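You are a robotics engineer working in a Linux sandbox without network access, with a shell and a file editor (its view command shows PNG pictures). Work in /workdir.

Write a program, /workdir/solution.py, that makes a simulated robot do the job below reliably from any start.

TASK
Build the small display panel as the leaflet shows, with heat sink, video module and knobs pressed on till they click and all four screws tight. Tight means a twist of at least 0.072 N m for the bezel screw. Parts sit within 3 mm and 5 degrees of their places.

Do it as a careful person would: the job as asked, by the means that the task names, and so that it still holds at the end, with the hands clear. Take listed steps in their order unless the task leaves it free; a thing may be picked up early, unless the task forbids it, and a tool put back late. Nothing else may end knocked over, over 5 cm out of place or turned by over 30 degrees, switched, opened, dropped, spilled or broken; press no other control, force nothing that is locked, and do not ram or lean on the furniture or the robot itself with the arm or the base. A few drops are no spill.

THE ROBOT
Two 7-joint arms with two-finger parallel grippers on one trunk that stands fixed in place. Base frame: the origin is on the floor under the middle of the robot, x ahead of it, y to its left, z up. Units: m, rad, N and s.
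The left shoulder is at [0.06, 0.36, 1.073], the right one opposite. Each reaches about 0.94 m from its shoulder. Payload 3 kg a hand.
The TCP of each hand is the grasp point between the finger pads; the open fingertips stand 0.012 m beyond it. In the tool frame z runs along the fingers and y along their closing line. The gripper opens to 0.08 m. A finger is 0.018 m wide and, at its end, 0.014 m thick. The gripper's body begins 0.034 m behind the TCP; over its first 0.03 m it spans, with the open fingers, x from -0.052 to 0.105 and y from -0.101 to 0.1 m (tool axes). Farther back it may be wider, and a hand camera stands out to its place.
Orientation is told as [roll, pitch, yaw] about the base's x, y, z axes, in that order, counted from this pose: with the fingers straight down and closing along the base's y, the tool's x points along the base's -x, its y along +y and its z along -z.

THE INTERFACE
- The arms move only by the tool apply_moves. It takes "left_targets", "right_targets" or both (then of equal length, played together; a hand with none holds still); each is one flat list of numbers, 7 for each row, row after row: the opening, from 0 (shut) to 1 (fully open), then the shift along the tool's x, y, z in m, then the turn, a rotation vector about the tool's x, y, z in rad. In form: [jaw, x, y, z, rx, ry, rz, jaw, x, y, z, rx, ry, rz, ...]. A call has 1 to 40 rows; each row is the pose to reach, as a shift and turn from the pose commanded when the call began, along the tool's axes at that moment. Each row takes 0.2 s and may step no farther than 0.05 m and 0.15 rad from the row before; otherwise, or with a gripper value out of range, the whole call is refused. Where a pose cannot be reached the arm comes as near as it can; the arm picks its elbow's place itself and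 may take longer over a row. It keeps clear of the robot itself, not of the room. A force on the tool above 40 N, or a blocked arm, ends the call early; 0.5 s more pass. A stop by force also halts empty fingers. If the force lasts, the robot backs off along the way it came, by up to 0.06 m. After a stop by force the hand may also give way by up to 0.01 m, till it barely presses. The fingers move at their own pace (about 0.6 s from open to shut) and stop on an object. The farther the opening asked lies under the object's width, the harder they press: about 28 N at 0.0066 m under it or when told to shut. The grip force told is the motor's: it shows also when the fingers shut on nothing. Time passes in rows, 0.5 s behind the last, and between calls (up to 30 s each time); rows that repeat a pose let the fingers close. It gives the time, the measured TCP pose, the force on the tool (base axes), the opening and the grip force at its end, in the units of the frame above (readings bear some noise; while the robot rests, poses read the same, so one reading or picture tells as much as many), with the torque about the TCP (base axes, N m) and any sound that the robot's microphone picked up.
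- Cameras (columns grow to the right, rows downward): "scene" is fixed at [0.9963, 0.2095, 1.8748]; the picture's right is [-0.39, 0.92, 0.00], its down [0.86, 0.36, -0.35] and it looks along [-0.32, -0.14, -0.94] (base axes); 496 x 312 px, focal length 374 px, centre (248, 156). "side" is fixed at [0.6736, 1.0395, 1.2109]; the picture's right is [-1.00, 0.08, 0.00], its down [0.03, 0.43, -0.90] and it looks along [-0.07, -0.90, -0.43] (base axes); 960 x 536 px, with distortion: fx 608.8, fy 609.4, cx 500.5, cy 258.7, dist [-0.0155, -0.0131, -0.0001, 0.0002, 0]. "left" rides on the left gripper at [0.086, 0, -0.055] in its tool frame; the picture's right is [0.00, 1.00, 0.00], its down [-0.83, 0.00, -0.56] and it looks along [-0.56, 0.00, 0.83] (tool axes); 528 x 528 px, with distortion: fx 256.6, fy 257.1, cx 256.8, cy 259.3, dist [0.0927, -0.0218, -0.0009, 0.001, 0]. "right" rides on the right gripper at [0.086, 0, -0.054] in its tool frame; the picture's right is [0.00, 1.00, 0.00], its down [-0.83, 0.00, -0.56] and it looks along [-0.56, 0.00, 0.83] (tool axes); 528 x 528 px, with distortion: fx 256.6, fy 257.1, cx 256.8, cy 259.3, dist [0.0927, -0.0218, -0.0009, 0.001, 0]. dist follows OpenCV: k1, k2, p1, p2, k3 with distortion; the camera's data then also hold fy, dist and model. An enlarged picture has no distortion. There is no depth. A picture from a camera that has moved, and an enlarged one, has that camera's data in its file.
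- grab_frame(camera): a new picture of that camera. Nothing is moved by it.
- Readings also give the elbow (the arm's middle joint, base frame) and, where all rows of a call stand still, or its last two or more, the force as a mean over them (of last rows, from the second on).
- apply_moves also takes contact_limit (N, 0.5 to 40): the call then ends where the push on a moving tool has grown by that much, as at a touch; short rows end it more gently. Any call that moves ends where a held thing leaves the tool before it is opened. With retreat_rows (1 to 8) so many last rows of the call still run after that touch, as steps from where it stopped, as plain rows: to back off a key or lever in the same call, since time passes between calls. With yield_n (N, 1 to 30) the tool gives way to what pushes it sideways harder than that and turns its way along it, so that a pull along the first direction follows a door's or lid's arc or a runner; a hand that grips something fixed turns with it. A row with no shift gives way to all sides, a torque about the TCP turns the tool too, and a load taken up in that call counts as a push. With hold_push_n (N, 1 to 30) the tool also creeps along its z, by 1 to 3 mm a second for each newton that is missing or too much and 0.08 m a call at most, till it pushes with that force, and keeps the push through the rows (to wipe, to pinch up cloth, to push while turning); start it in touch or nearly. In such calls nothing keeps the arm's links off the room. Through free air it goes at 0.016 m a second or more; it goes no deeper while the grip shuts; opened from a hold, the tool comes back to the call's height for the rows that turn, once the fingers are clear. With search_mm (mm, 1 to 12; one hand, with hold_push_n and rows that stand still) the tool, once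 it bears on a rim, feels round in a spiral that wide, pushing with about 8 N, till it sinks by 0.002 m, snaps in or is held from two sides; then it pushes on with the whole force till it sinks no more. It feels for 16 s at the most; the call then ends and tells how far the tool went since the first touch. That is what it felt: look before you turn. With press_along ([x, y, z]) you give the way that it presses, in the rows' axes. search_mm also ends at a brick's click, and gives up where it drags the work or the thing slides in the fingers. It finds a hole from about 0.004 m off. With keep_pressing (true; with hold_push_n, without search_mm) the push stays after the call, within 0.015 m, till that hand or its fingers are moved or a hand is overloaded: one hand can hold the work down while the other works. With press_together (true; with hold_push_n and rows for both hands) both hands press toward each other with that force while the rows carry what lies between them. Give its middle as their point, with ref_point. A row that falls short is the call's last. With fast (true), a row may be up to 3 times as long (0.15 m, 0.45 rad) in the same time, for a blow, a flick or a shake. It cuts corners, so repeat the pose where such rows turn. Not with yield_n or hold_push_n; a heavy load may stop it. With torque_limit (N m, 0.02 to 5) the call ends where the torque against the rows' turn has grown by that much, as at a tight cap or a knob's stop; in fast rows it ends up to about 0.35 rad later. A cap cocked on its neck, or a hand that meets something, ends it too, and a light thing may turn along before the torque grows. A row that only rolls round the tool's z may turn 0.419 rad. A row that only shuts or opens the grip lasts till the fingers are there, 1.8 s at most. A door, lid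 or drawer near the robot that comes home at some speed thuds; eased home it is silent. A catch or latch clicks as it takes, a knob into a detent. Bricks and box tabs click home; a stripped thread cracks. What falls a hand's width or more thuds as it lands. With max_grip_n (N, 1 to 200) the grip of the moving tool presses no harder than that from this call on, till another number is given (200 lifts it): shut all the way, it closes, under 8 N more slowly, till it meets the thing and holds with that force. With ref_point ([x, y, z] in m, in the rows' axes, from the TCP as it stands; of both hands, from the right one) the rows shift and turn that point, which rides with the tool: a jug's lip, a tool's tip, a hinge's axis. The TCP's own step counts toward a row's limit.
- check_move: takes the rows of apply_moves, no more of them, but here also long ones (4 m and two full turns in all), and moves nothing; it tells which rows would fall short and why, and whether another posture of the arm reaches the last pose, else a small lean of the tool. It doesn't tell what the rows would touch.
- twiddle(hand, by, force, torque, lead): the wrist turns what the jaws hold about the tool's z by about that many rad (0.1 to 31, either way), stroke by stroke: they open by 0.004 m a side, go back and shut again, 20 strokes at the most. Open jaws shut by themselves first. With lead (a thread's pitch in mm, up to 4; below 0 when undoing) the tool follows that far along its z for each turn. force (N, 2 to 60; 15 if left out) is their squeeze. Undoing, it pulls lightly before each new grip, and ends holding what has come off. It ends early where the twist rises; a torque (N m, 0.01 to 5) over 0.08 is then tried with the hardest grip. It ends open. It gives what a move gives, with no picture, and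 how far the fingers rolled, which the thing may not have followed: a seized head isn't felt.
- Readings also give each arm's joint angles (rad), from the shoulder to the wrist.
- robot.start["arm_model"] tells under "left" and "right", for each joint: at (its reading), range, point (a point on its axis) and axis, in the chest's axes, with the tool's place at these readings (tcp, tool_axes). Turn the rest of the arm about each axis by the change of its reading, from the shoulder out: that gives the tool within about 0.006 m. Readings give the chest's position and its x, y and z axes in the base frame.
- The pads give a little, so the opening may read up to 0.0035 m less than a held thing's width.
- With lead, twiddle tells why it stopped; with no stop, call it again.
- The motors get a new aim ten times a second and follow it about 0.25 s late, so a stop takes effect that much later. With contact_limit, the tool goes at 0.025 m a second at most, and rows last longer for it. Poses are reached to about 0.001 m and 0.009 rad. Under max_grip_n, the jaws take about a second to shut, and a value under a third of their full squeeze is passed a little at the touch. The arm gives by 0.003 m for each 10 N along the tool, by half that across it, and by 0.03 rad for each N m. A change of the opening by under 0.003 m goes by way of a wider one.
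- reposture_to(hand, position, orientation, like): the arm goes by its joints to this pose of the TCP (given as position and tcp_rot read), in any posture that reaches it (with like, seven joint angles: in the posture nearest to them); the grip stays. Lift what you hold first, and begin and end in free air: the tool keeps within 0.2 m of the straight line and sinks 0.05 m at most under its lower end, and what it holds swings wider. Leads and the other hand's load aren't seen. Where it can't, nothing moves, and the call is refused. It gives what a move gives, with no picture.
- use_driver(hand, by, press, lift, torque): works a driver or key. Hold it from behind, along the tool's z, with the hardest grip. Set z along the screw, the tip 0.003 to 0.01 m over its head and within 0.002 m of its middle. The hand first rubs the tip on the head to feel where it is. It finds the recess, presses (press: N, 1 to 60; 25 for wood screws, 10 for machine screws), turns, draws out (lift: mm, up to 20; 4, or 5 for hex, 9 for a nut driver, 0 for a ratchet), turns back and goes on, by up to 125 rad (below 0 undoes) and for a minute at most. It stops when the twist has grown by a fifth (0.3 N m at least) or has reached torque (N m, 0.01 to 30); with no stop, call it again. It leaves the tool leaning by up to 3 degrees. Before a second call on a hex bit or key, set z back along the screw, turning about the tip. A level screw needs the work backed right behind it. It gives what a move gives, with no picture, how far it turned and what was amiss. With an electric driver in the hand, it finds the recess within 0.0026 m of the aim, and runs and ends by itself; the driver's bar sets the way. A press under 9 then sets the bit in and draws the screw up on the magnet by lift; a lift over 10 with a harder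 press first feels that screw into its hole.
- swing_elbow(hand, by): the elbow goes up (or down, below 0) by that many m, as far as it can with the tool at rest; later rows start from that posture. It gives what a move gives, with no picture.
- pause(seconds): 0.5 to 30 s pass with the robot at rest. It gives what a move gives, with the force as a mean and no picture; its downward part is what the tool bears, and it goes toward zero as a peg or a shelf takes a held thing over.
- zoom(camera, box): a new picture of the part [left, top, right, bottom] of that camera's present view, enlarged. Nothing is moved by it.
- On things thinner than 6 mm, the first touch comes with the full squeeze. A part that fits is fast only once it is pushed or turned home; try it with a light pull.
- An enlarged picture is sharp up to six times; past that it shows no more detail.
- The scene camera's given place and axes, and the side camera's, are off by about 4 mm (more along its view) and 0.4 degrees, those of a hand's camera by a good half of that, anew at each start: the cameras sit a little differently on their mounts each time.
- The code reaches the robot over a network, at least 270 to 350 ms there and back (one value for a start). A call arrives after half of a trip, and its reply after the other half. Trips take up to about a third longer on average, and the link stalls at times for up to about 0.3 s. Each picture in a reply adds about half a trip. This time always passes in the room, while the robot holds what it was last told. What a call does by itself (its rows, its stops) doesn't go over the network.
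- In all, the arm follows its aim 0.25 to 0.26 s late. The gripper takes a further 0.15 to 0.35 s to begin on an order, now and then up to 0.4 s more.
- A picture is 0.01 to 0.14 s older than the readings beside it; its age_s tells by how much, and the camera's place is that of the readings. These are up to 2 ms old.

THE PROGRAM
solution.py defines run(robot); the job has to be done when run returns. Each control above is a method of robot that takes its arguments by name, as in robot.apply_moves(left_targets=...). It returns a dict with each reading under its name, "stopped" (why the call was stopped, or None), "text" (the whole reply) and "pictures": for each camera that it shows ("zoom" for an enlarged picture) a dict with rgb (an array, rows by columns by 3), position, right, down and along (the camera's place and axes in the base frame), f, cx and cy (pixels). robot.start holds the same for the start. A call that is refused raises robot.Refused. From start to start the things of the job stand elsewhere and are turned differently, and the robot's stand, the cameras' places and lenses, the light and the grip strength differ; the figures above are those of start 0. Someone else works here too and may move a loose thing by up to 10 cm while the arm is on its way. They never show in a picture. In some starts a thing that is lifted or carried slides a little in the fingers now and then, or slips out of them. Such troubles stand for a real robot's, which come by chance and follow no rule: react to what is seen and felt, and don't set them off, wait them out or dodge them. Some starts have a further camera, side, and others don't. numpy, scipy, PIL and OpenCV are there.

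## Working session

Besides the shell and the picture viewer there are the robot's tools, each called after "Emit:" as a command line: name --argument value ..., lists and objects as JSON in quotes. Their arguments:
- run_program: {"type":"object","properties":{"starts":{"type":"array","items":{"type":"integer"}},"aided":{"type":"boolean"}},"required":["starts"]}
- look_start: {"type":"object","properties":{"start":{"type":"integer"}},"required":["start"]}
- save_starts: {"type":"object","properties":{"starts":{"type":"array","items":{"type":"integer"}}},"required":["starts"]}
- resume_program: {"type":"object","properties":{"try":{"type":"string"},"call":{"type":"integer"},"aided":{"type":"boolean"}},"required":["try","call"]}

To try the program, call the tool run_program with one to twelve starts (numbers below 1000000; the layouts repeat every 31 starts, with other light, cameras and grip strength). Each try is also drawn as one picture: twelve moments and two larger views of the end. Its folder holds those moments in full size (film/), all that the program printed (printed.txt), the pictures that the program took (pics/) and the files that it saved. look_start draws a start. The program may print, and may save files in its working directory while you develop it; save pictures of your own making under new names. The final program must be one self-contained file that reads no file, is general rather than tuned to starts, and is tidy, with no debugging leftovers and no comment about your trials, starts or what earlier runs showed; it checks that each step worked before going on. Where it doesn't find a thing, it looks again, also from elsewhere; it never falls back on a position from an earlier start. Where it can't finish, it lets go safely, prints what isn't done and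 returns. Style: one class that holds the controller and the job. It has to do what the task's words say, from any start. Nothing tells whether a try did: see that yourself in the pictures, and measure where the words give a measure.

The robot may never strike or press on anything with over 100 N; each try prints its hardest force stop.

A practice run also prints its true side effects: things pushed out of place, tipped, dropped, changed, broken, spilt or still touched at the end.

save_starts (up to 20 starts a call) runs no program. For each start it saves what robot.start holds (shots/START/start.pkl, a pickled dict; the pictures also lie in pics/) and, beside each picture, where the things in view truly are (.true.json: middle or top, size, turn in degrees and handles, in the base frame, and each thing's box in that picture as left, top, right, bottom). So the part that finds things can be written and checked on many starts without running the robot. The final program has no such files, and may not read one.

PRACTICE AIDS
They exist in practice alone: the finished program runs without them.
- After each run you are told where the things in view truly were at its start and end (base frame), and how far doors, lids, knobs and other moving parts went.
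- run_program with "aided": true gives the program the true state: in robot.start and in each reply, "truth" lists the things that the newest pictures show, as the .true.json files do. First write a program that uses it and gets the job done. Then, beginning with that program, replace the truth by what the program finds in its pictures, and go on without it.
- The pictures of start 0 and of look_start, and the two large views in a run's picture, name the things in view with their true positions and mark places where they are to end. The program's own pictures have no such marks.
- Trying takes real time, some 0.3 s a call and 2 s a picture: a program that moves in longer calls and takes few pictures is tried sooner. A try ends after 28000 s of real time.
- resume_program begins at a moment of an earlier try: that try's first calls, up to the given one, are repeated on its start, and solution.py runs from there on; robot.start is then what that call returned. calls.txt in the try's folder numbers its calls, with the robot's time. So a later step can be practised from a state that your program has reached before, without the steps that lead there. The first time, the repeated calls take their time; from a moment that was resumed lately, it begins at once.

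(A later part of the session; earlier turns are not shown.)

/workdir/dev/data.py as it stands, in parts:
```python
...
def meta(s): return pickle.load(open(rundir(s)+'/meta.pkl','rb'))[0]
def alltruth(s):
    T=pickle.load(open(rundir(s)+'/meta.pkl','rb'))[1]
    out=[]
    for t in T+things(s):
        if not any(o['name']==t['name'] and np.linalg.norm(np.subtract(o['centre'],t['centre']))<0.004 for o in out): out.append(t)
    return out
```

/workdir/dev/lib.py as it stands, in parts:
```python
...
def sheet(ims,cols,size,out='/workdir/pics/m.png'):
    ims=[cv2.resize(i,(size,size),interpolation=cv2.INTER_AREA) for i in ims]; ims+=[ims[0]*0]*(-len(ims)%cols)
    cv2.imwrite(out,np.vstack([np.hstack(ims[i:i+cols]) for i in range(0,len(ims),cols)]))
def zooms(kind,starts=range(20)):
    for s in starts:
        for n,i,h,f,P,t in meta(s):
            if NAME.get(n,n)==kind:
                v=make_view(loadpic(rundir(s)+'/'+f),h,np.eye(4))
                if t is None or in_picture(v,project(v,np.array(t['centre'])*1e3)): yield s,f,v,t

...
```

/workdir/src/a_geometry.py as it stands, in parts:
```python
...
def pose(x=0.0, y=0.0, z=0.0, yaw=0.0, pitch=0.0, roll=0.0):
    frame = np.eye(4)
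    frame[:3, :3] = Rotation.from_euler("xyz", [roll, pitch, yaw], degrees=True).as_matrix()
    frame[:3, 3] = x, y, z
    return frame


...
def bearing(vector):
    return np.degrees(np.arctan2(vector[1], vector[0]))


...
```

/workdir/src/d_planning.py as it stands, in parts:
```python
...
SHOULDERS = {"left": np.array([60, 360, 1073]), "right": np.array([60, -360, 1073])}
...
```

```bash
cd /workdir; cat dev/mk.py dev/harness.py dev/hooks.py dev/lib.py dev/data.py dev/mont.py
```

```text
"""mk.py [final | RUNDIR CALL] [-m 'code of main']"""
import sys,glob
a=sys.argv[1:]; main=None
if '-m' in a: i=a.index('-m'); main=a[i+1]; a=a[:i]
s=''.join(open(f).read() for f in sorted(glob.glob('/workdir/src/*.py')))
if a!=['final']:
    h=open('/workdir/dev/hooks.py').read()
    if main: h+='def _main(b):\n'+''.join('    '+l+'\n' for l in main.split('\n'))
    h+='_STATE=%r; _CALL=%s\n'%((open(glob.glob('/workdir/runs/%s*/state%s.txt'%(a[0],a[1]))[0]).read(),a[1]) if a else (None,0))
    s+=open('/workdir/dev/harness.py').read().replace('#HOOKS\n',h)
compile(s,'s','exec'); open('/workdir/solution.py','w').write(s)


# ================= dev harness
import time as _t, pickle as _pk, base64 as _b64, zlib as _zl, traceback as _tb
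np.set_printoptions(precision=1, suppress=True, linewidth=200)
_S = Record(n=0, pic=0, truth=None, b=None, depth=0, views=[])
_NAME={'bezel screw':'screw','control knob':'knob','round speaker':'speaker','heat sink':'sink','video module':'video','main board':'board','display module':'display','panel bezel':'bezel','panel housing':'housing','electric cross screwdriver':'driver'}
def _p(f): return '(%.1f %.1f %.1f y%.1f t%.1f)' % (*f[:3, 3], bearing(f[:3, 0]), tilt(f))
def _d(d): return '[%.2f %.2f %.2f|%.1f %.1f %.1f]' % (*d[:3], *np.degrees(d[3:]))
def _log(*a): print('%4d %4d' % (_S.n, _S.b.reading['time_s'] if _S.b else 0), *a, flush=True)
class _Robot:
    def __init__(s, r): s.r = r; s.start = r.start; s.Refused = r.Refused
    def __getattr__(s, name):
        def call(**kw):
            r = getattr(s.r, name)(**kw); _S.n += 1
            if name == 'zoom':
                _S.pic += 1; _S.truth = r.get('truth')
            if name == 'check_move' and 'fall short' in r['text']: _log('   .chk', r['text'][:40], r['text'][r['text'].find('('):][:130])
            if name == 'apply_moves':
                h = 'left' if 'left_targets' in kw else 'right'; o = {k: v for k, v in kw.items() if k in ('contact_limit', 'hold_push_n', 'search_mm', 'torque_limit')}
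                if o or r['stopped'] or r.get('heard') or 'out of reach' in r['text'] or norm(r[h+'_ft_force'])>6:
                    _log('   .mv', h, *o.values(), 'z %.1f' % (r[h + '_position'][2] * 1e3), 'F', np.array(r[h + '_ft_force']), 'w %.1f' % (r[h + '_gripper_width'] * 1e3), r.get('heard') or '', (r['stopped'] or '')[:110].replace('the force on the tool changed by as much as was asked; the commanded pose now lies on','touch'), 'OUT' * ('out of reach' in r['text']))
            return r
        return call
def _truth(part):
    c = [t for t in _S.truth or [] if _NAME.get(t['name']) == part.kind]
    if not c: return ''
    t = min(c, key=lambda t: norm(np.array(t['centre']) * 1e3 - middle(part)))
    return 'T-err %s tilt %s foot %d' % (middle(part) - np.array(t['centre']) * 1e3, t['tilt'], t['foot_top_z'][0]*1e3)
def _wrap(name, after):
    f = getattr(PanelBuilder, name)
    def g(self, *a, **k):
        t0 = _t.process_time()
        try: r = f(self, *a, **k)
        except RuntimeError as e: _log('!!', name, e); raise
        _log(name, after(self, r, *a), 'cpu %.0f' % (_t.process_time() - t0)); return r
    setattr(PanelBuilder, name, g)
def _spy(name):
    f = globals()[name]
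    def g(form, *a, **k):
        _S.depth += 1
        try: r = f(form, *a, **k)
        finally: _S.depth -= 1
        if not _S.depth:
            _S.last = r; kind = [k for k, v in SHAPES.items() if v is form][0]; views = a[1] if name == 'fit' else a[0]
            scr = a[-1] if isinstance(a[-1], list) else ()
            if name != 'sweep' and (r.quality > 0.45 or a[-2] != (20, 4, 5)):
                for i, v in enumerate(views):
                    im = ((v.image[:, :, ::-1] / 255) ** 0.75 * 255).astype(np.uint8)
                    for p in project(v, carry(r.pose, seen_edges(form, r.pose, v, scr)[:, :3])):
                        if np.abs(p).max() < 5000: cv2.circle(im, tuple(int(round(x * 8)) for x in p), 10, (0, 0, 255), -1, cv2.LINE_AA, 3)
                    cv2.imwrite('v%04d_%s_%d_q%02d.jpg' % (_S.n, kind, i, r.quality * 100), im)
        return r
    globals()[name] = g
for _n in ('fit', 'locate', 'sweep'): _spy(_n)
_q = lambda: 'q%.2f e%.1f' % (_S.last.quality, _S.last.evidence)
def _save(b):
    d = {k: v for k, v in b.__dict__.items() if k not in ('robot', 'reading')}
    d['lens'] = {h: dict(l, rgb=np.zeros(l['rgb'].shape, np.uint8)) for h, l in d['lens'].items()}
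    d['things'] = [Record(**dict(vars(t), form=None)) for t in b.things]
    open('state%d.txt' % _S.n, 'w').write(_b64.b64encode(_zl.compress(_pk.dumps(d))).decode()); return 'saved %d' % _S.n
#HOOKS
def run(robot):
    r = _Robot(robot); t0 = _t.time()
    if _STATE:
        b = PanelBuilder.__new__(PanelBuilder); b.__dict__.update(_pk.loads(_zl.decompress(_b64.b64decode(_STATE)))); b.robot = r; _S.n = _CALL
        b.reading = r.pause(seconds=0.5)
        for t in b.things: t.form = SHAPES[t.kind]
    else: b = PanelBuilder(r)
    _S.b = b
    try: _main(b)
    except Exception: print(_tb.format_exc()[-900:])
    _log('END pictures', _S.pic, 'real', int(_t.time() - t0), 'cpu', int(_t.process_time()))
_wrap('find_housing', lambda s, r: (_p(s.panel), *[_d(difference(pose(), s.mount[h]) * [1, 1, 1, 17.45, 17.45, 17.45]) for h in HANDS], _save(s)))
_wrap('find_large', lambda s, r, k, *a: (k, _q(), _p(_S.last.pose)))
_wrap('identify', lambda s, r, p: '%s %s %s' % (s.things[-1].kind, _q(), _p(s.things[-1].pose)) if r else 'nothing at %s' % p)
_wrap('survey', lambda s, r, *a: (s.missing([*SMALL, *LARGE]), _save(s)))
_wrap('look', lambda s, r, h, p: '%s %s %s rel %s %s' % (p.kind, h, _q(), _p(inv(s.panel) @ p.pose), _truth(p)))
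_wrap('gauge', lambda s, r, h, k: '%s %s %s %s' % (k, h, _q(), _p(s.panel)))
_wrap('plan', lambda s, r, p, t: r and '%s w%d cost %.1f pick %s put %s' % (r.hand, r.grip.width, r.grip.cost, stance(r.hand, r.start @ r.grip.frame)[3:], stance(r.hand, s.panel @ r.end @ r.grip.frame)[3:]))
_wrap('close_on', lambda s, r, p, h, g: 'w %.1f hover %s %s off %s' % (s.opening(h), _q(), _d(difference(p.pose, _S.last.pose)), _d(difference(inv(g.frame), inv(s.tool(h)) @ p.pose))))
_wrap('check_hold', lambda s, r, p: '%s %s %s' % (_q(), _d(difference(p.held, inv(s.tool(p.hand)) @ _S.last.pose)), _truth(p)))
_wrap('install', lambda s, r, k, *a: (k, '=========', _save(s)))
def _main(b): b.build()
import glob,sys,os
os.environ['OMP_NUM_THREADS']='1'; os.environ['OPENBLAS_NUM_THREADS']='1'
sys.path.insert(0,'/workdir/dev')
exec(compile(''.join(open(f).read() for f in sorted(glob.glob('/workdir/src/*.py'))),'all','exec'))
from data import *
np.set_printoptions(precision=2,suppress=True,linewidth=200)
NAME={'bezel screw':'screw','control knob':'knob','round speaker':'speaker','heat sink':'sink','video module':'video','main board':'board','display module':'display','panel bezel':'bezel','panel housing':'housing','electric cross screwdriver':'driver'}
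def draw(view,form,frame,scale=1,screens=(),im=None,col=(0,0,255),text=None):
    if im is None: im=cv2.resize(((view.image[:,:,::-1]/255)**0.75*255).astype(np.uint8),None,fx=scale,fy=scale)
    for p in project(view,carry(frame,seen_edges(form,frame,view,screens)[:,:3])):
        if np.abs(p).max()<5000: cv2.circle(im,tuple(int(round((a+.5)*scale*8-4)) for a in p),10,col,-1,cv2.LINE_AA,3)
    if text: cv2.putText(im,text,(3,14),0,0.45,(0,255,255),1)
    return im
def sheet(ims,cols,size,out='/workdir/pics/m.png'):
    ims=[cv2.resize(i,(size,size),interpolation=cv2.INTER_AREA) for i in ims]; ims+=[ims[0]*0]*(-len(ims)%cols)
    cv2.imwrite(out,np.vstack([np.hstack(ims[i:i+cols]) for i in range(0,len(ims),cols)]))
def zooms(kind,starts=range(20)):
    for s in starts:
        for n,i,h,f,P,t in meta(s):
            if NAME.get(n,n)==kind:
                v=make_view(loadpic(rundir(s)+'/'+f),h,np.eye(4))
                if t is None or in_picture(v,project(v,np.array(t['centre'])*1e3)): yield s,f,v,t

def tune(build,x0,cases,slack=(20,2,0.3),rounds=4,reach=None,grain_reach=1.0):
    """cases: list of [views, pose]; Gauss-Newton on the model's parameters with poses refitted"""
    x=np.array(x0,float)
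    for it in range(rounds):
        F=build(x); A=np.eye(len(x))*1.0; b=np.zeros(len(x)); qs=[]
        D=[]
        for k in range(len(x)):
            G=build(x+1e-4*np.eye(len(x))[k])
            if len(G.edges)!=len(F.edges): G=build(x-1e-4*np.eye(len(x))[k]); D.append(-(G.edges[:,:3]-F.edges[:,:3])/1e-4)
            else: D.append((G.edges[:,:3]-F.edges[:,:3])/1e-4)
        idx={tuple(p):i for i,p in enumerate(F.edges[:,:3])}
        for c in cases:
            r=fit(F,c[1],c[0],slack,reach=reach); qs.append(r.quality)
            J=[];E=[];W=[]
            for v in c[0]:
                m=match_edges(F,r.pose,v,grain_reach*(1 if it<2 else 0.5))
                if m is None: continue
                e=misses(m,r.pose); ii=[idx[tuple(p)] for p in m.points]; P=m.points; cols=[]
                for d in D:
                    m.points=P+0.01*d[ii]; cols.append((misses(m,r.pose)-e)/0.01)
                m.points=P
                for k in range(6): cols.append((misses(m,nudged(r.pose,np.eye(6)[k]*1e-4))-e)/1e-4)
                J.append(np.array(cols).T);E.append(e);W.append(0.3*m.weight/(1+(2*e/m.span)**2))
            if not J: continue
            J=np.vstack(J);E=np.concatenate(E);W=np.concatenate(W); n=len(x)
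            N=J.T*W@J; g=-J.T*W@E
            S=np.diag(1/np.r_[slack[0],slack[0],slack[1],np.radians([slack[2],slack[2],20])]**2); N[n:,n:]+=S; g[n:]+=S@difference(r.pose,c[1])
            K=N[:n,n:]@inv(N[n:,n:]); A+=N[:n,:n]-K@N[n:,:n]; b+=g[:n]-K@g[n:]
        print('  q',np.percentile(qs,[5,50]).round(3),x.round(2))
        x=x+np.linalg.solve(A,b)
    return x

def cviews(s,names=('survey',)):
    Q,M=pickle.load(open('/workdir/dev/cal.pkl','rb'))[s]
    return Q,[make_view(loadpic(rundir(s)+'/'+f),h,M[h]) for n,i,h,f,_,_ in meta(s) if NAME.get(n,n) in names]
def tpose(s,name):
    t=[t for t in alltruth(s) if NAME.get(t['name'],t['name'])==name][0]
    return pose(t['centre'][0]*1e3,t['centre'][1]*1e3,t['foot_top_z'][0]*1e3,t['yaw'])
def ortho(v,frame,hx,hy,k,step=20):
    xs=np.arange(-hx*k,hx*k)/k; ys=np.arange(hy*k,-hy*k,-1)/k
    P=np.stack([*np.meshgrid(xs,ys),np.zeros((len(ys),len(xs)))],-1)
    im=cv2.remap(((v.image[:,:,::-1]/255)**0.75*255).astype(np.uint8),project(v,carry(frame,P)).astype(np.float32),None,cv2.INTER_CUBIC); o=im.copy()
    for x in range(-(hx//step)*step,hx,step): cv2.line(o,(int((x+hx)*k),0),(int((x+hx)*k),9999),(0,0,255),1); cv2.putText(im,str(x),(int((x+hx)*k)+1,10),0,0.35,(0,0,255))
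    for y in range(-(hy//step)*step,hy,step): cv2.line(o,(0,int((hy-y)*k)),(9999,int((hy-y)*k)),(0,0,255),1); cv2.putText(im,str(y),(1,int((hy-y)*k)-1),0,0.35,(0,0,255))
    return cv2.addWeighted(im,0.75,o,0.25,0)
import pickle,json,cv2,glob,numpy as np,sys
sys.path.insert(0,'/workdir/dev')
from truth import things
def rundir(s): return '/workdir/runs/%s_start%d'%('019' if s<10 else '020',s)
def loadpic(name):
    d=json.load(open(name+'.json')); d['rgb']=cv2.imread(name+'.png')[:,:,::-1].copy(); return d
def meta(s): return pickle.load(open(rundir(s)+'/meta.pkl','rb'))[0]
def alltruth(s):
    T=pickle.load(open(rundir(s)+'/meta.pkl','rb'))[1]
    out=[]
    for t in T+things(s):
        if not any(o['name']==t['name'] and np.linalg.norm(np.subtract(o['centre'],t['centre']))<0.004 for o in out): out.append(t)
    return out
import sys,cv2,numpy as np
def mont(files,out,cols=3,rot=False,size=528,gamma=1.0):
    ims=[]
    for f in files:
        im=cv2.imread(f) if isinstance(f,str) else f
        if im is None: continue
        if rot: im=im[::-1,::-1]
        s=size/max(im.shape[:2]); im=cv2.resize(im,None,fx=s,fy=s,interpolation=cv2.INTER_AREA if s<1 else cv2.INTER_CUBIC)
        if gamma!=1: im=((im/255.)**gamma*255).astype(np.uint8)
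        c=np.zeros((size,size,3),np.uint8); c[:im.shape[0],:im.shape[1]]=im[:size,:size]
        if isinstance(f,str): cv2.putText(c,'/'.join(f.split('/')[-3:])[-40:],(3,14),0,0.45,(0,255,255),1)
        ims.append(c)
    while len(ims)%cols: ims.append(np.zeros((size,size,3),np.uint8))
    cv2.imwrite(out,np.vstack([np.hstack(ims[i:i+cols]) for i in range(0,len(ims),cols)]))
if __name__=='__main__':
    import argparse
    a=argparse.ArgumentParser(); a.add_argument('files',nargs='+'); a.add_argument('-o',default='/tmp/m.png'); a.add_argument('-c',type=int,default=3); a.add_argument('-r',action='store_true'); a.add_argument('-s',type=int,default=528); a.add_argument('-g',type=float,default=1.0)
    a=a.parse_args(); mont(a.files,a.o,a.c,a.r,a.s,a.g)
```

```bash
cd /workdir; cut -c1-210 runs/023_start2/printed.txt | sed -n 20,130p
```

```text
  92  160 look board left q0.97 e10.2 rel (-309.8 -135.6 -1.0 y-5.6 t0.6) T-err [-0.2 -0.4 -0. ] tilt 0 foot 753 cpu 1
  92  160 plan left w54 cost 0.0 pick [  0.2   0.6 -38.2] put [ -0.   -0.  -12.9] cpu 0
  96  164    .mv left 4 z 762.8 F [ 0.9 -0.8 -0.3] w 61.2   
  97  171 close_on w 53.0 hover q0.97 e7.3 [0.02 -0.01 -0.11|-0.1 -0.2 -0.0] off [0.57 0.09 0.50|-0.1 -0.1 0.1] cpu 0
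 101  177 check_hold q0.93 e6.7 [-0.48 0.19 0.37|-1.6 -0.6 -0.1] T-err [-0.3 -0.6 -0. ] tilt 1 foot 803 cpu 0
 102  177 gauge housing left q0.77 e4.7 (695.2 -60.6 754.0 y-90.0 t0.0) cpu 0
 104  180    .mv left 3 z 773.4 F [-0.5  0.  -0.6] w 53.0  stopped in row 26 (left hand): the force on the tool changed by as much as was asked; the commanded pose now l 
 112  197 look board left q0.90 e8.7 rel (-21.2 0.9 9.1 y-0.1 t0.4) T-err [ 0.  -0.4  0.1] tilt 0 foot 763 cpu 1
 112  197 install ('board', '=========', 'saved 112') cpu 3
 121  216 look sink right q0.79 e7.0 rel (158.7 -117.6 -14.4 y155.1 t0.1) T-err [0.6 0.7 0.1] tilt 0 foot 740 cpu 1
 121  216 plan right w30 cost 0.0 pick [0.1 0.  4.9] put [ 0.   0.  16.9] cpu 0
 125  222    .mv right 4 z 758.5 F [-0.3  0.  -0.5] w 37.6   
 126  227 close_on w 29.1 hover q0.99 e7.4 [0.01 -0.00 -0.01|-0.0 -0.1 -0.0] off [0.84 0.02 0.21|0.3 -0.1 0.2] cpu 0
 130  233 check_hold q0.92 e6.5 [-0.03 -0.40 -0.18|0.6 0.3 0.2] T-err [-0.3  0.4 -0.4] tilt 1 foot 783 cpu 0
 131  233 gauge board right q0.97 e6.3 (696.2 -59.8 754.0 y-90.0 t0.0) cpu 0
 133  235    .mv right 3 z 786.9 F [-0.5 -0.5  0.8] w 29.1  stopped in row 6 (right hand): the force on the tool changed by as much as was asked; the commanded pose now l 
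 134  237    .mv right 14 z 785.5 F [-7.4 -2.6 13.4] w 29.1 snap  
 142  250 look sink right q0.98 e10.7 rel (-39.6 0.2 13.2 y179.8 t0.3) T-err [ 0.4 -0.2 -0.3] tilt 0 foot 767 cpu 2
 142  250 install ('sink', '=========', 'saved 142') cpu 4
 149  264 look video right q0.99 e6.9 rel (486.4 -184.1 -12.8 y108.6 t0.7) T-err [ 0.1 -0.1  1.2] tilt 0 foot 740 cpu 2
 149  264 plan right w40 cost 0.0 pick [-0.6  0.5 -4. ] put [ 0.  -0.  19.8] cpu 0
 153  269    .mv right 4 z 759.3 F [ 1.2 -0.5  0.9] w 46.9   
 154  275 close_on w 39.0 hover q0.99 e5.6 [0.03 0.01 -0.14|0.1 -0.2 -0.1] off [0.04 -0.10 0.23|-0.1 0.0 -0.1] cpu 0
 159  285 check_hold q0.98 e5.3 [-0.39 -0.47 0.74|-0.4 -1.7 0.0] T-err [0.4 0.7 0.8] tilt 1 foot 781 cpu 0
 160  285 gauge board right q0.74 e3.6 (696.2 -59.3 754.0 y-89.9 t0.0) cpu 0
 162  287    .mv right 3 z 785.5 F [-0.1 -0.3  0.3] w 39.0  stopped in row 6 (right hand): the force on the tool changed by as much as was asked; the commanded pose now l 
 163  289    .mv right 12 z 784.3 F [-4.4 -4.6 13.5] w 39.0 snap  
 171  303 look video right q0.99 e7.9 rel (0.9 0.2 11.9 y-179.9 t0.6) T-err [ 0.5 -0.2  0.8] tilt 0 foot 765 cpu 2
 171  303 install ('video', '=========', 'saved 171') cpu 4
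 177  313 look speaker right q0.96 e7.2 rel (194.4 -185.0 -13.9 y98.0 t0.3) T-err [ 0.6 -0.   0.6] tilt 0 foot 740 cpu 1
 177  313 plan right w34 cost 0.0 pick [-0.3 -0.1  9.9] put [ 0.  -0.   8.7] cpu 0
 181  318    .mv right 4 z 760.1 F [-0.4  0.1  0.3] w 41.0   
 182  323 close_on w 32.5 hover q0.97 e5.5 [-0.01 0.02 -0.02|0.1 0.1 11.4] off [-0.16 0.18 0.18|0.1 0.1 0.0] cpu 0
 186  329 check_hold q0.92 e4.7 [-0.39 -0.38 -0.17|-0.3 -0.1 -3.7] T-err [0.3 0.6 0. ] tilt 0 foot 779 cpu 0
 187  329 gauge housing right q0.44 e0.5 (696.2 -59.3 754.0 y-89.9 t0.0) cpu 0
 189  331    .mv right 3 z 782.8 F [ 0.1 -0.3  0.3] w 32.5  stopped in row 4 (right hand): the force on the tool changed by as much as was asked; the commanded pose now l 
 190  333    .mv right 8 3 z 778.3 F [0.3 0.2 0.3] w 32.5  stopped in row 8 (right hand): it sank and bears again, or is held from two sides; the commanded pose is now t 
 198  350 look speaker right q0.87 e5.1 rel (53.2 -2.0 4.3 y171.3 t0.4) T-err [ 0.4 -0.4  0.8] tilt 0 foot 758 cpu 1
 198  350 install ('speaker', '=========', 'saved 198') cpu 2
 207  366 look display left q0.93 e9.4 rel (-301.0 -56.3 -0.9 y174.3 t0.5) T-err [ 0.4 -0.4 -0.3] tilt 0 foot 753 cpu 1
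 207  366 plan left w56 cost 0.0 pick [  0.4   0.4 -39. ] put [ -0.   -0.  -11.5] cpu 0
 211  370    .mv left 4 z 766.2 F [ 0.  -0.1  0.1] w 62.6   
 212  376 close_on w 55.6 hover q0.94 e6.8 [0.01 0.00 -0.13|-0.0 -0.1 -0.1] off [-0.16 -0.44 -1.03|-0.1 0.0 0.1] cpu 0
 216  382 check_hold q0.92 e6.5 [0.42 0.21 0.33|-1.0 -0.2 0.2] T-err [-0.3 -0.8 -0. ] tilt 1 foot 803 cpu 0
 217  382 gauge housing left q0.74 e3.2 (696.4 -60.4 754.0 y-90.9 t0.0) cpu 0
 219  385    .mv left 3 z 803.0 F [0.5 0.5 1. ] w 55.6  stopped in row 4 (left hand): the force on the tool changed by as much as was asked; the commanded pose now li 
 220  386    .mv left 8 3 z 796.5 F [-0.1  0.1 -0.6] w 55.6  stopped in row 8 (left hand): it sank and bears again, or is held from two sides; the commanded pose is now th 
 228  403 look display left q0.83 e7.5 rel (1.2 -1.0 29.5 y-179.0 t0.8) T-err [ 0.3 -0.6 -0.8] tilt 0 foot 784 cpu 1
 228  403 install ('display', '=========', 'saved 228') cpu 3
 234  414 look bezel left q0.94 e11.4 rel (-357.0 101.3 5.0 y171.2 t0.1) T-err [ 0.1  0.  -0. ] tilt 0 foot 759 cpu 1
 234  414 plan left w33 cost 0.0 pick [  0.    0.1 -50. ] put [ -0.    0.  -10.6] cpu 0
 239  421    .mv left 4 z 771.9 F [ 0.1 -0.3 -0.2] w 40.6   
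 240  426 close_on w 33.2 hover q0.92 e7.5 [0.01 -0.00 0.05|-0.0 -0.1 0.0] off [-0.11 0.40 0.27|-0.1 -0.1 -0.0] cpu 0
 245  437 check_hold q0.92 e6.6 [-0.26 -0.76 -0.29|-0.5 0.2 -0.1] T-err [ 0.6 -0.6 -0.6] tilt 0 foot 827 cpu 0
 246  437 gauge housing left q0.09 e-2.5 (696.4 -60.4 754.0 y-90.9 t0.0) cpu 0
 248  440    .mv left 3 z 826.5 F [-0.2 -0.8 -0.5] w 33.2  stopped in row 6 (left hand): the force on the tool changed by as much as was asked; the commanded pose now li 
 249  442    .mv left 8 3 z 807.3 F [-1.7 -0.1  1.8] w 33.2  stopped in row 8 (left hand): it sank and bears again, or is held from two sides; the commanded pose is now th 
 257  459 look bezel left q0.91 e10.7 rel (1.4 -2.3 40.2 y0.9 t0.3) T-err [ 0.1 -0.8  0.2] tilt 0 foot 794 cpu 2
 257  459 install ('bezel', '=========', 'saved 257') cpu 4
 267  481 look screw right q0.73 e4.6 rel (34.0 -103.6 -13.3 y84.2 t0.2) T-err [0.3 0.1 0.5] tilt 0 foot 740 cpu 1
 267  481 plan right w9 cost 0.0 pick [  0.1  -0.2 -63.4] put [ 0.  -0.  -3.7] cpu 0
 271  485    .mv right 4 z 763.2 F [ 0.7 -1.4 -0.1] w 15.5   
 272  491 close_on w 7.7 hover q0.83 e4.5 [-0.00 -0.00 0.00|-0.0 0.0 7.0] off [-0.72 0.70 1.10|-0.2 -0.1 0.2] cpu 0
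 276  497 check_hold q0.92 e5.0 [-0.11 -1.01 0.01|3.4 0.2 -1.7] T-err [-0.5  0.4 -0.3] tilt 3 foot 813 cpu 0
 277  497 gauge bezel right q0.53 e1.9 (696.4 -60.4 754.0 y-90.9 t0.0) cpu 0
 279  500    .mv right 3 z 816.3 F [-1.   0.2 -0.1] w 7.7  stopped in row 9 (right hand): the force on the tool changed by as much as was asked; the commanded pose now l 
 287  513 look screw right q0.91 e6.9 rel (109.0 -41.7 39.6 y89.5 t1.1) T-err [1.  0.3 0.4] tilt 0 foot 793 cpu 1
 287  513 install ('screw', '=========', 'saved 287') cpu 3
 291  518 look screw right q0.79 e5.7 rel (89.8 -158.4 -13.7 y88.3 t0.4) T-err [0.7 0.3 0.2] tilt 0 foot 740 cpu 1
 291  518 plan right w9 cost 0.0 pick [ -0.4  -0.  -26.5] put [ 0.  -0.  -1.5] cpu 0
 295  524    .mv right 4 z 762.2 F [ 0.1  0.8 -0.1] w 15.7   
 296  529 close_on w 8.0 hover q0.87 e4.8 [-0.00 0.02 -0.00|0.1 0.0 -1.1] off [0.41 -0.11 0.37|0.2 -0.2 -0.3] cpu 0
 300  535 check_hold q0.92 e5.1 [-0.19 -0.28 0.13|-0.3 -0.2 -5.4] T-err [0.2 0.2 0.6] tilt 0 foot 814 cpu 0
 301  535 gauge bezel right q0.74 e4.7 (694.7 -58.4 754.0 y-90.0 t0.0) cpu 0
 303  538    .mv right 3 z 823.0 F [-0.2 -1.2 -0.4] w 7.7  stopped in row 3 (right hand): the force on the tool changed by as much as was asked; the commanded pose now l 
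 304  539    .mv right 8 3 z 815.2 F [ 1.1 -0.2  0.6] w 7.6  stopped in row 8 (right hand): it sank and bears again, or is held from two sides; the commanded pose is now t 
 312  554 look screw right q0.88 e6.5 rel (110.6 42.9 39.9 y92.1 t2.8) T-err [ 1.2 -0.1  0.7] tilt 0 foot 793 cpu 1
 312  554 install ('screw', '=========', 'saved 312') cpu 3
 318  564 look screw right q0.78 e5.2 rel (11.3 -174.3 -12.8 y78.7 t0.6) T-err [ 0.4 -0.6  1. ] tilt 0 foot 740 cpu 1
 318  564 plan right w9 cost 0.0 pick [ 0.4 -0.5  1.4] put [ 0.  -0.  -4.8] cpu 0
 322  569    .mv right 4 z 762.6 F [ 0.1 -0.1 -0.1] w 15.8   
 323  574 close_on w 7.5 hover q0.72 e3.3 [-0.02 0.01 -0.00|-0.0 0.1 7.3] off [-0.54 -0.15 -0.05|0.0 -0.1 0.1] cpu 0
 327  580 check_hold q0.85 e4.3 [-0.30 -0.53 0.45|0.5 0.2 -8.8] T-err [-0.2  0.1  1.5] tilt 1 foot 813 cpu 0
 328  580 gauge bezel right q0.99 e5.4 (696.1 -59.9 754.0 y-90.5 t0.0) cpu 0
 330  582    .mv right 3 z 815.6 F [-0.9 -0.5 -0.9] w 7.5  stopped in row 8 (right hand): the force on the tool changed by as much as was asked; the commanded pose now l 
 338  595 look screw right q0.81 e5.6 rel (-109.4 -43.0 39.4 y77.8 t1.6) T-err [0.1 0.6 0.2] tilt 0 foot 793 cpu 1
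 338  595 install ('screw', '=========', 'saved 338') cpu 3
 345  607 look screw right q0.76 e4.9 rel (326.6 -211.8 -13.8 y84.8 t0.3) T-err [ 0.5  0.2 -0. ] tilt 0 foot 740 cpu 1
 345  607 plan right w9 cost 0.0 pick [ 0.  -0.3 -2.3] put [ 0.  -0.  -1.5] cpu 0
 349  612    .mv right 4 z 762.6 F [0.5 0.3 0.6] w 15.7   
 350  617 close_on w 7.8 hover q0.86 e4.8 [-0.01 -0.01 0.01|-0.1 0.1 3.2] off [-0.15 -1.11 0.96|0.2 -0.1 0.1] cpu 0
 355  625 check_hold q0.89 e4.6 [0.44 0.09 0.08|-1.1 0.3 -4.7] T-err [0.8 1.  0.5] tilt 1 foot 813 cpu 0
 356  625 gauge bezel right q0.90 e4.5 (695.8 -59.9 754.0 y-90.4 t0.0) cpu 0
 358  627    .mv right 3 z 817.0 F [-0.6 -0.5  0.5] w 7.8  stopped in row 7 (right hand): the force on the tool changed by as much as was asked; the commanded pose now l 
 366  639 look screw right q0.82 e5.6 rel (-108.6 42.0 39.2 y88.0 t3.2) T-err [ 0.2  0.6 -0. ] tilt 0 foot 793 cpu 1
 366  639 install ('screw', '=========', 'saved 366') cpu 3
 372  650 look knob right q0.87 e5.4 rel (239.1 -27.5 -4.6 y95.8 t0.6) T-err [ 0.6  0.1 -1.6] tilt 0 foot 751 cpu 1
 372  650 plan right w30 cost 0.0 pick [ 0.6  0.1 -0.4] put [ 0.  -0.  -2.4] cpu 0
 376  654    .mv right 4 z 769.2 F [-0.5  0.  -0.6] w 36.8   
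 377  659 close_on w 28.5 hover q0.94 e4.5 [-0.00 -0.03 -0.00|-0.2 0.0 -4.9] off [0.23 -0.54 0.41|0.1 -0.1 -0.1] cpu 0
 381  665 check_hold q0.89 e4.0 [0.19 -0.04 -1.15|0.5 -0.2 5.7] T-err [ 0.7 -0.1 -2.1] tilt 1 foot 832 cpu 0
 382  665 gauge bezel right q0.97 e5.9 (695.0 -60.3 754.0 y-90.3 t0.0) cpu 0
 384  668    .mv right 3 z 820.4 F [ 0.   2.1 -1.8] w 28.5 snap stopped in row 16 (right hand): the force on the tool changed by as much as was asked; the commanded pose now  
 385  672    .mv right 18 z 820.3 F [-9.7 -4.1 19.4] w 28.5   
 393  685 look knob right q0.86 e5.3 rel (-98.3 0.1 46.9 y158.8 t0.9) T-err [ 0.8 -0.  -1.1] tilt 0 foot 802 cpu 1
 393  685 install ('knob', '=========', 'saved 393') cpu 2
 400  698 look knob right q0.94 e5.9 rel (470.6 23.5 -15.3 y93.6 t0.3) T-err [ 0.1  0.  -1.3] tilt 0 foot 740 cpu 1
 400  698 plan right w30 cost 0.0 pick [-0.3  0.2  2.9] put [ 0.  -0.  -2.9] cpu 0
 404  702    .mv right 4 z 758.2 F [ 0.1  0.  -0.1] w 37.4   
 405  707 close_on w 28.8 hover q0.98 e4.7 [0.00 0.01 0.03|0.0 -0.0 0.4] off [0.66 0.41 1.42|0.3 0.1 0.0] cpu 0
 409  713 check_hold q0.84 e3.5 [-0.52 -0.58 -0.57|0.1 -0.8 -7.2] T-err [-0.1 -0.3 -1.1] tilt 0 foot 828 cpu 0
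```

View /workdir/start0/pics/000_side.png

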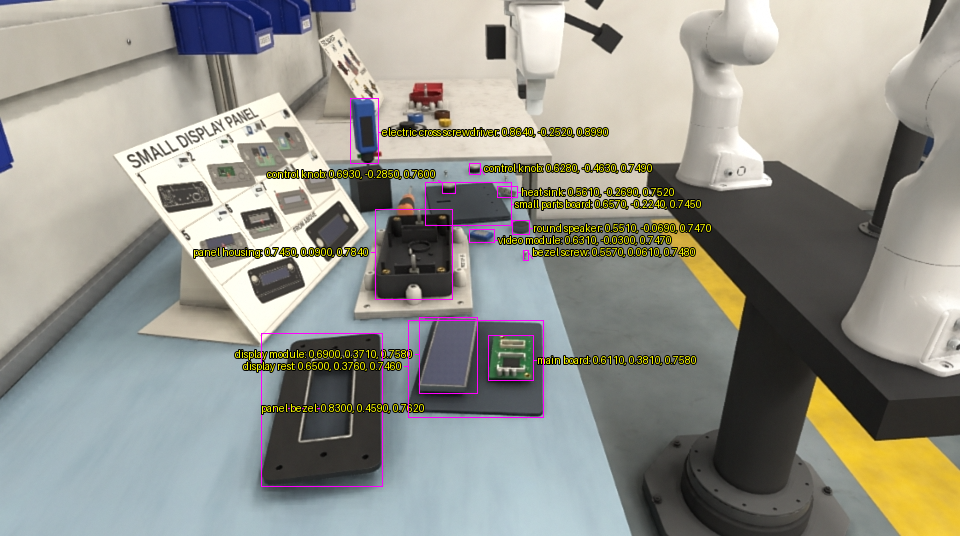

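```bash
cd /workdir; cat > dev/t8.py <<'E'
from lib import *
ims=[]
for s,f,v,t in zooms('driver',range(20)):
    print(s,f,v.image.shape,v.pose[:3,3].round(0),round(v.focal),t and (t['centre'],t['yaw'],t.get('size'),t['foot_top_z'],t['tilt']))
    ims.append(((v.image[:,:,::-1]/255)**0.75*255).astype(np.uint8))
print(t)
sheet(ims[:12],4,400)
E
cd dev; python3 t8.py | cut -c1-400; cd ..; ls runs/01[0-7]_start0/pics | head -150 | tr '\n' ' '
```

```text
runs/010_start0/pics: 123_left.json 123_left.png 127_left.json 127_left.png 134_right.json 134_right.png 136_right.json 136_right.png 141_right.json 141_right.png 142_zoom.json 142_zoom.png 143_left.json 143_left.png 144_zoom.json 144_zoom.png  runs/011_start0/pics: 146_zoom.json 146_zoom.png 148_right.json 148_right.png 151_left.json 151_left.png 152_zoom.json 152_zoom.png 155_zoom.json 155_zoom.png 156_right.json 156_right.png 158_zoom.json 158_zoom.png 159_right.json 159_right.png 161_zoom.json 161_zoom.png 162_right.json 162_right.png 165_zoom.json 165_zoom.png 166_right.json 166_right.png 168_zoom.json 168_zoom.png 169_right.json 169_right.png  runs/012_start0/pics: 147_zoom.json 147_zoom.png 150_left.json 150_left.png 151_zoom.json 151_zoom.png 154_zoom.json 154_zoom.png 155_right.json 155_right.png  runs/013_start0/pics: 147_zoom.json 147_zoom.png 151_right.json 151_right.png 155_right.json 155_right.png 156_right.json 156_right.png  runs/014_start0/pics: 000_left.json 000_left.png 000_right.json 000_right.png 000_scene.json 000_scene.png 000_side.json 000_side.png 006_left.json 006_left.png 009_left.json 009_left.png 013_left.json 013_left.png 014_zoom.json 014_zoom.png 016_left.json 016_left.png 018_zoom.json 018_zoom.png 020_left.json 020_left.png 023_left.json 023_left.png 029_right.json 029_right.png 032_right.json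 032_right.png 033_zoom.json 033_zoom.png 037_right.json 037_right.png 038_zoom.json 038_zoom.png 040_right.json 040_right.png 042_zoom.json 042_zoom.png 045_right.json 045_right.png 046_zoom.json 046_zoom.png  runs/015_start0/pics: 042_left.json 042_left.png 046_left.json 046_left.png 048_left.json 048_left.png 049_zoom.json 049_zoom.png 053_left.json 053_left.png 054_zoom.json 054_zoom.png 057_left.json 057_left.png 058_zoom.json 058_zoom.png 060_left.json 060_left.png 063_left.json 063_left.png 065_left.json 065_left.png 068_left.json 068_left.png 070_left.json 070_left.png 071_zoom.json 071_zoom.png  runs/016_start0/pics: 056_zoom.json 056_zoom.png 057_left.json 057_left.png 060_left.json Traceback (most recent call last):
  File "/workdir/dev/t8.py", line 6, in <module>
    print(t)
          ^
NameError: name 't' is not defined
```

View /workdir/pics/m.png

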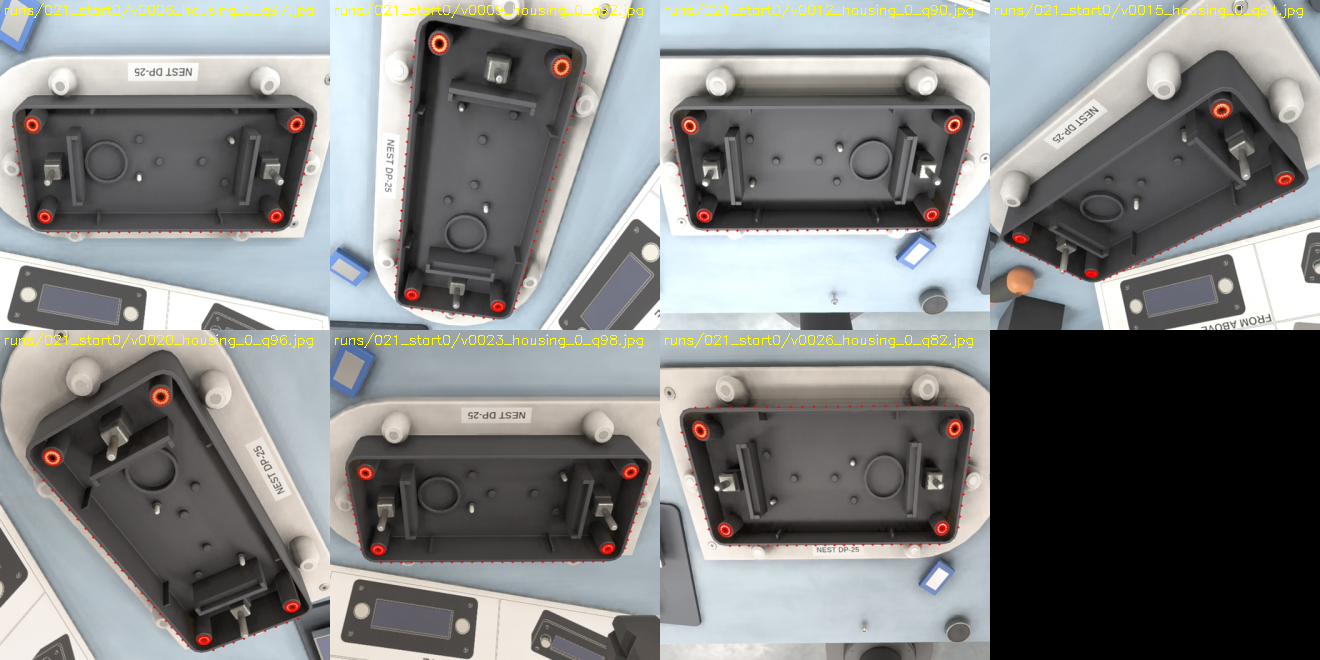

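```bash
cd /workdir; python3 dev/mont.py runs/010_start0/pics/1{34,36,41}_right.png runs/010_start0/pics/14{2,4}_zoom.png runs/010_start0/pics/143_left.png runs/011_start0/pics/1{46,52,55}_zoom.png runs/011_start0/pics/148_right.png runs/011_start0/pics/151_left.png runs/013_start0/pics/156_right.png -o pics/m.png -c 4 -s 400 -g 0.75; cd dev; python3 -c "
from lib import *
for s in range(20):
    T=alltruth(s); d=[t for t in T if 'electric' in t['name']][0]; h=[t for t in T if 'housing' in t['name']][0]
    print(s,d['centre'],d['yaw'],d['tilt'],d['foot_top_z'],h['centre'][:2], round(bearing(np.array(d['centre'])*1e3-SHOULDERS['right'])))
print(d); print(set(m[0] for m in meta(0)))
"
```

```text
0 [0.864, -0.252, 0.899] -71.0 0 [0.832, 0.966] [0.745, 0.09] 8
1 [0.92, -0.207, 0.899] -82.0 0 [0.832, 0.966] [0.745, 0.09] 10
2 [0.831, -0.341, 0.899] -75.0 0 [0.832, 0.966] [0.695, -0.06] 1
3 [0.901, -0.296, 0.899] -74.0 0 [0.832, 0.966] [0.745, 0.04] 4
4 [0.967, -0.307, 0.899] -56.0 0 [0.832, 0.966] [0.745, -0.01] 3
5 [0.893, -0.276, 0.899] -104.0 0 [0.832, 0.966] [0.745, 0.04] 6
6 [0.97, -0.204, 0.899] -97.0 0 [0.832, 0.966] [0.745, 0.09] 10
7 [0.937, -0.111, 0.899] -86.0 0 [0.832, 0.966] [0.795, 0.09] 16
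8 [0.814, -0.308, 0.899] -83.0 0 [0.832, 0.966] [0.695, 0.04] 4
9 [0.782, -0.187, 0.899] -90.0 0 [0.832, 0.966] [0.645, -0.01] 13
10 [0.918, -0.06, 0.899] -89.0 0 [0.832, 0.966] [0.795, 0.14] 19
11 [0.86, -0.191, 0.899] -78.0 0 [0.832, 0.966] [0.745, 0.09] 12
12 [1.021, -0.244, 0.899] -101.0 0 [0.832, 0.966] [0.795, 0.04] 7
13 [0.832, -0.177, 0.899] -90.0 0 [0.832, 0.966] [0.695, -0.01] 13
14 [0.869, -0.271, 0.899] -104.0 0 [0.832, 0.966] [0.745, -0.01] 6
15 [0.872, -0.21, 0.899] -118.0 0 [0.832, 0.966] [0.695, 0.09] 10
16 [0.913, -0.328, 0.899] -110.0 0 [0.832, 0.966] [0.745, -0.01] 2
17 [0.834, -0.234, 0.899] -103.0 0 [0.832, 0.966] [0.695, 0.09] 9
18 [0.845, -0.393, 0.899] -76.0 0 [0.832, 0.966] [0.695, -0.06] -2
19 [0.856, -0.188, 0.899] -95.0 0 [0.832, 0.966] [0.695, 0.14] 12
{'name': 'electric cross screwdriver', 'centre': [0.856, -0.188, 0.899], 'size': [0.042, 0.042, 0.134], 'yaw': -95.0, 'tilt': 0, 'foot_top_z': [0.832, 0.966], 'station': 2}
{'panel housing', 'video module', 'round speaker', 'main board', 'bezel screw', 'first', 'panel bezel', 'survey', 'display module', 'heat sink', 'control knob'}
```

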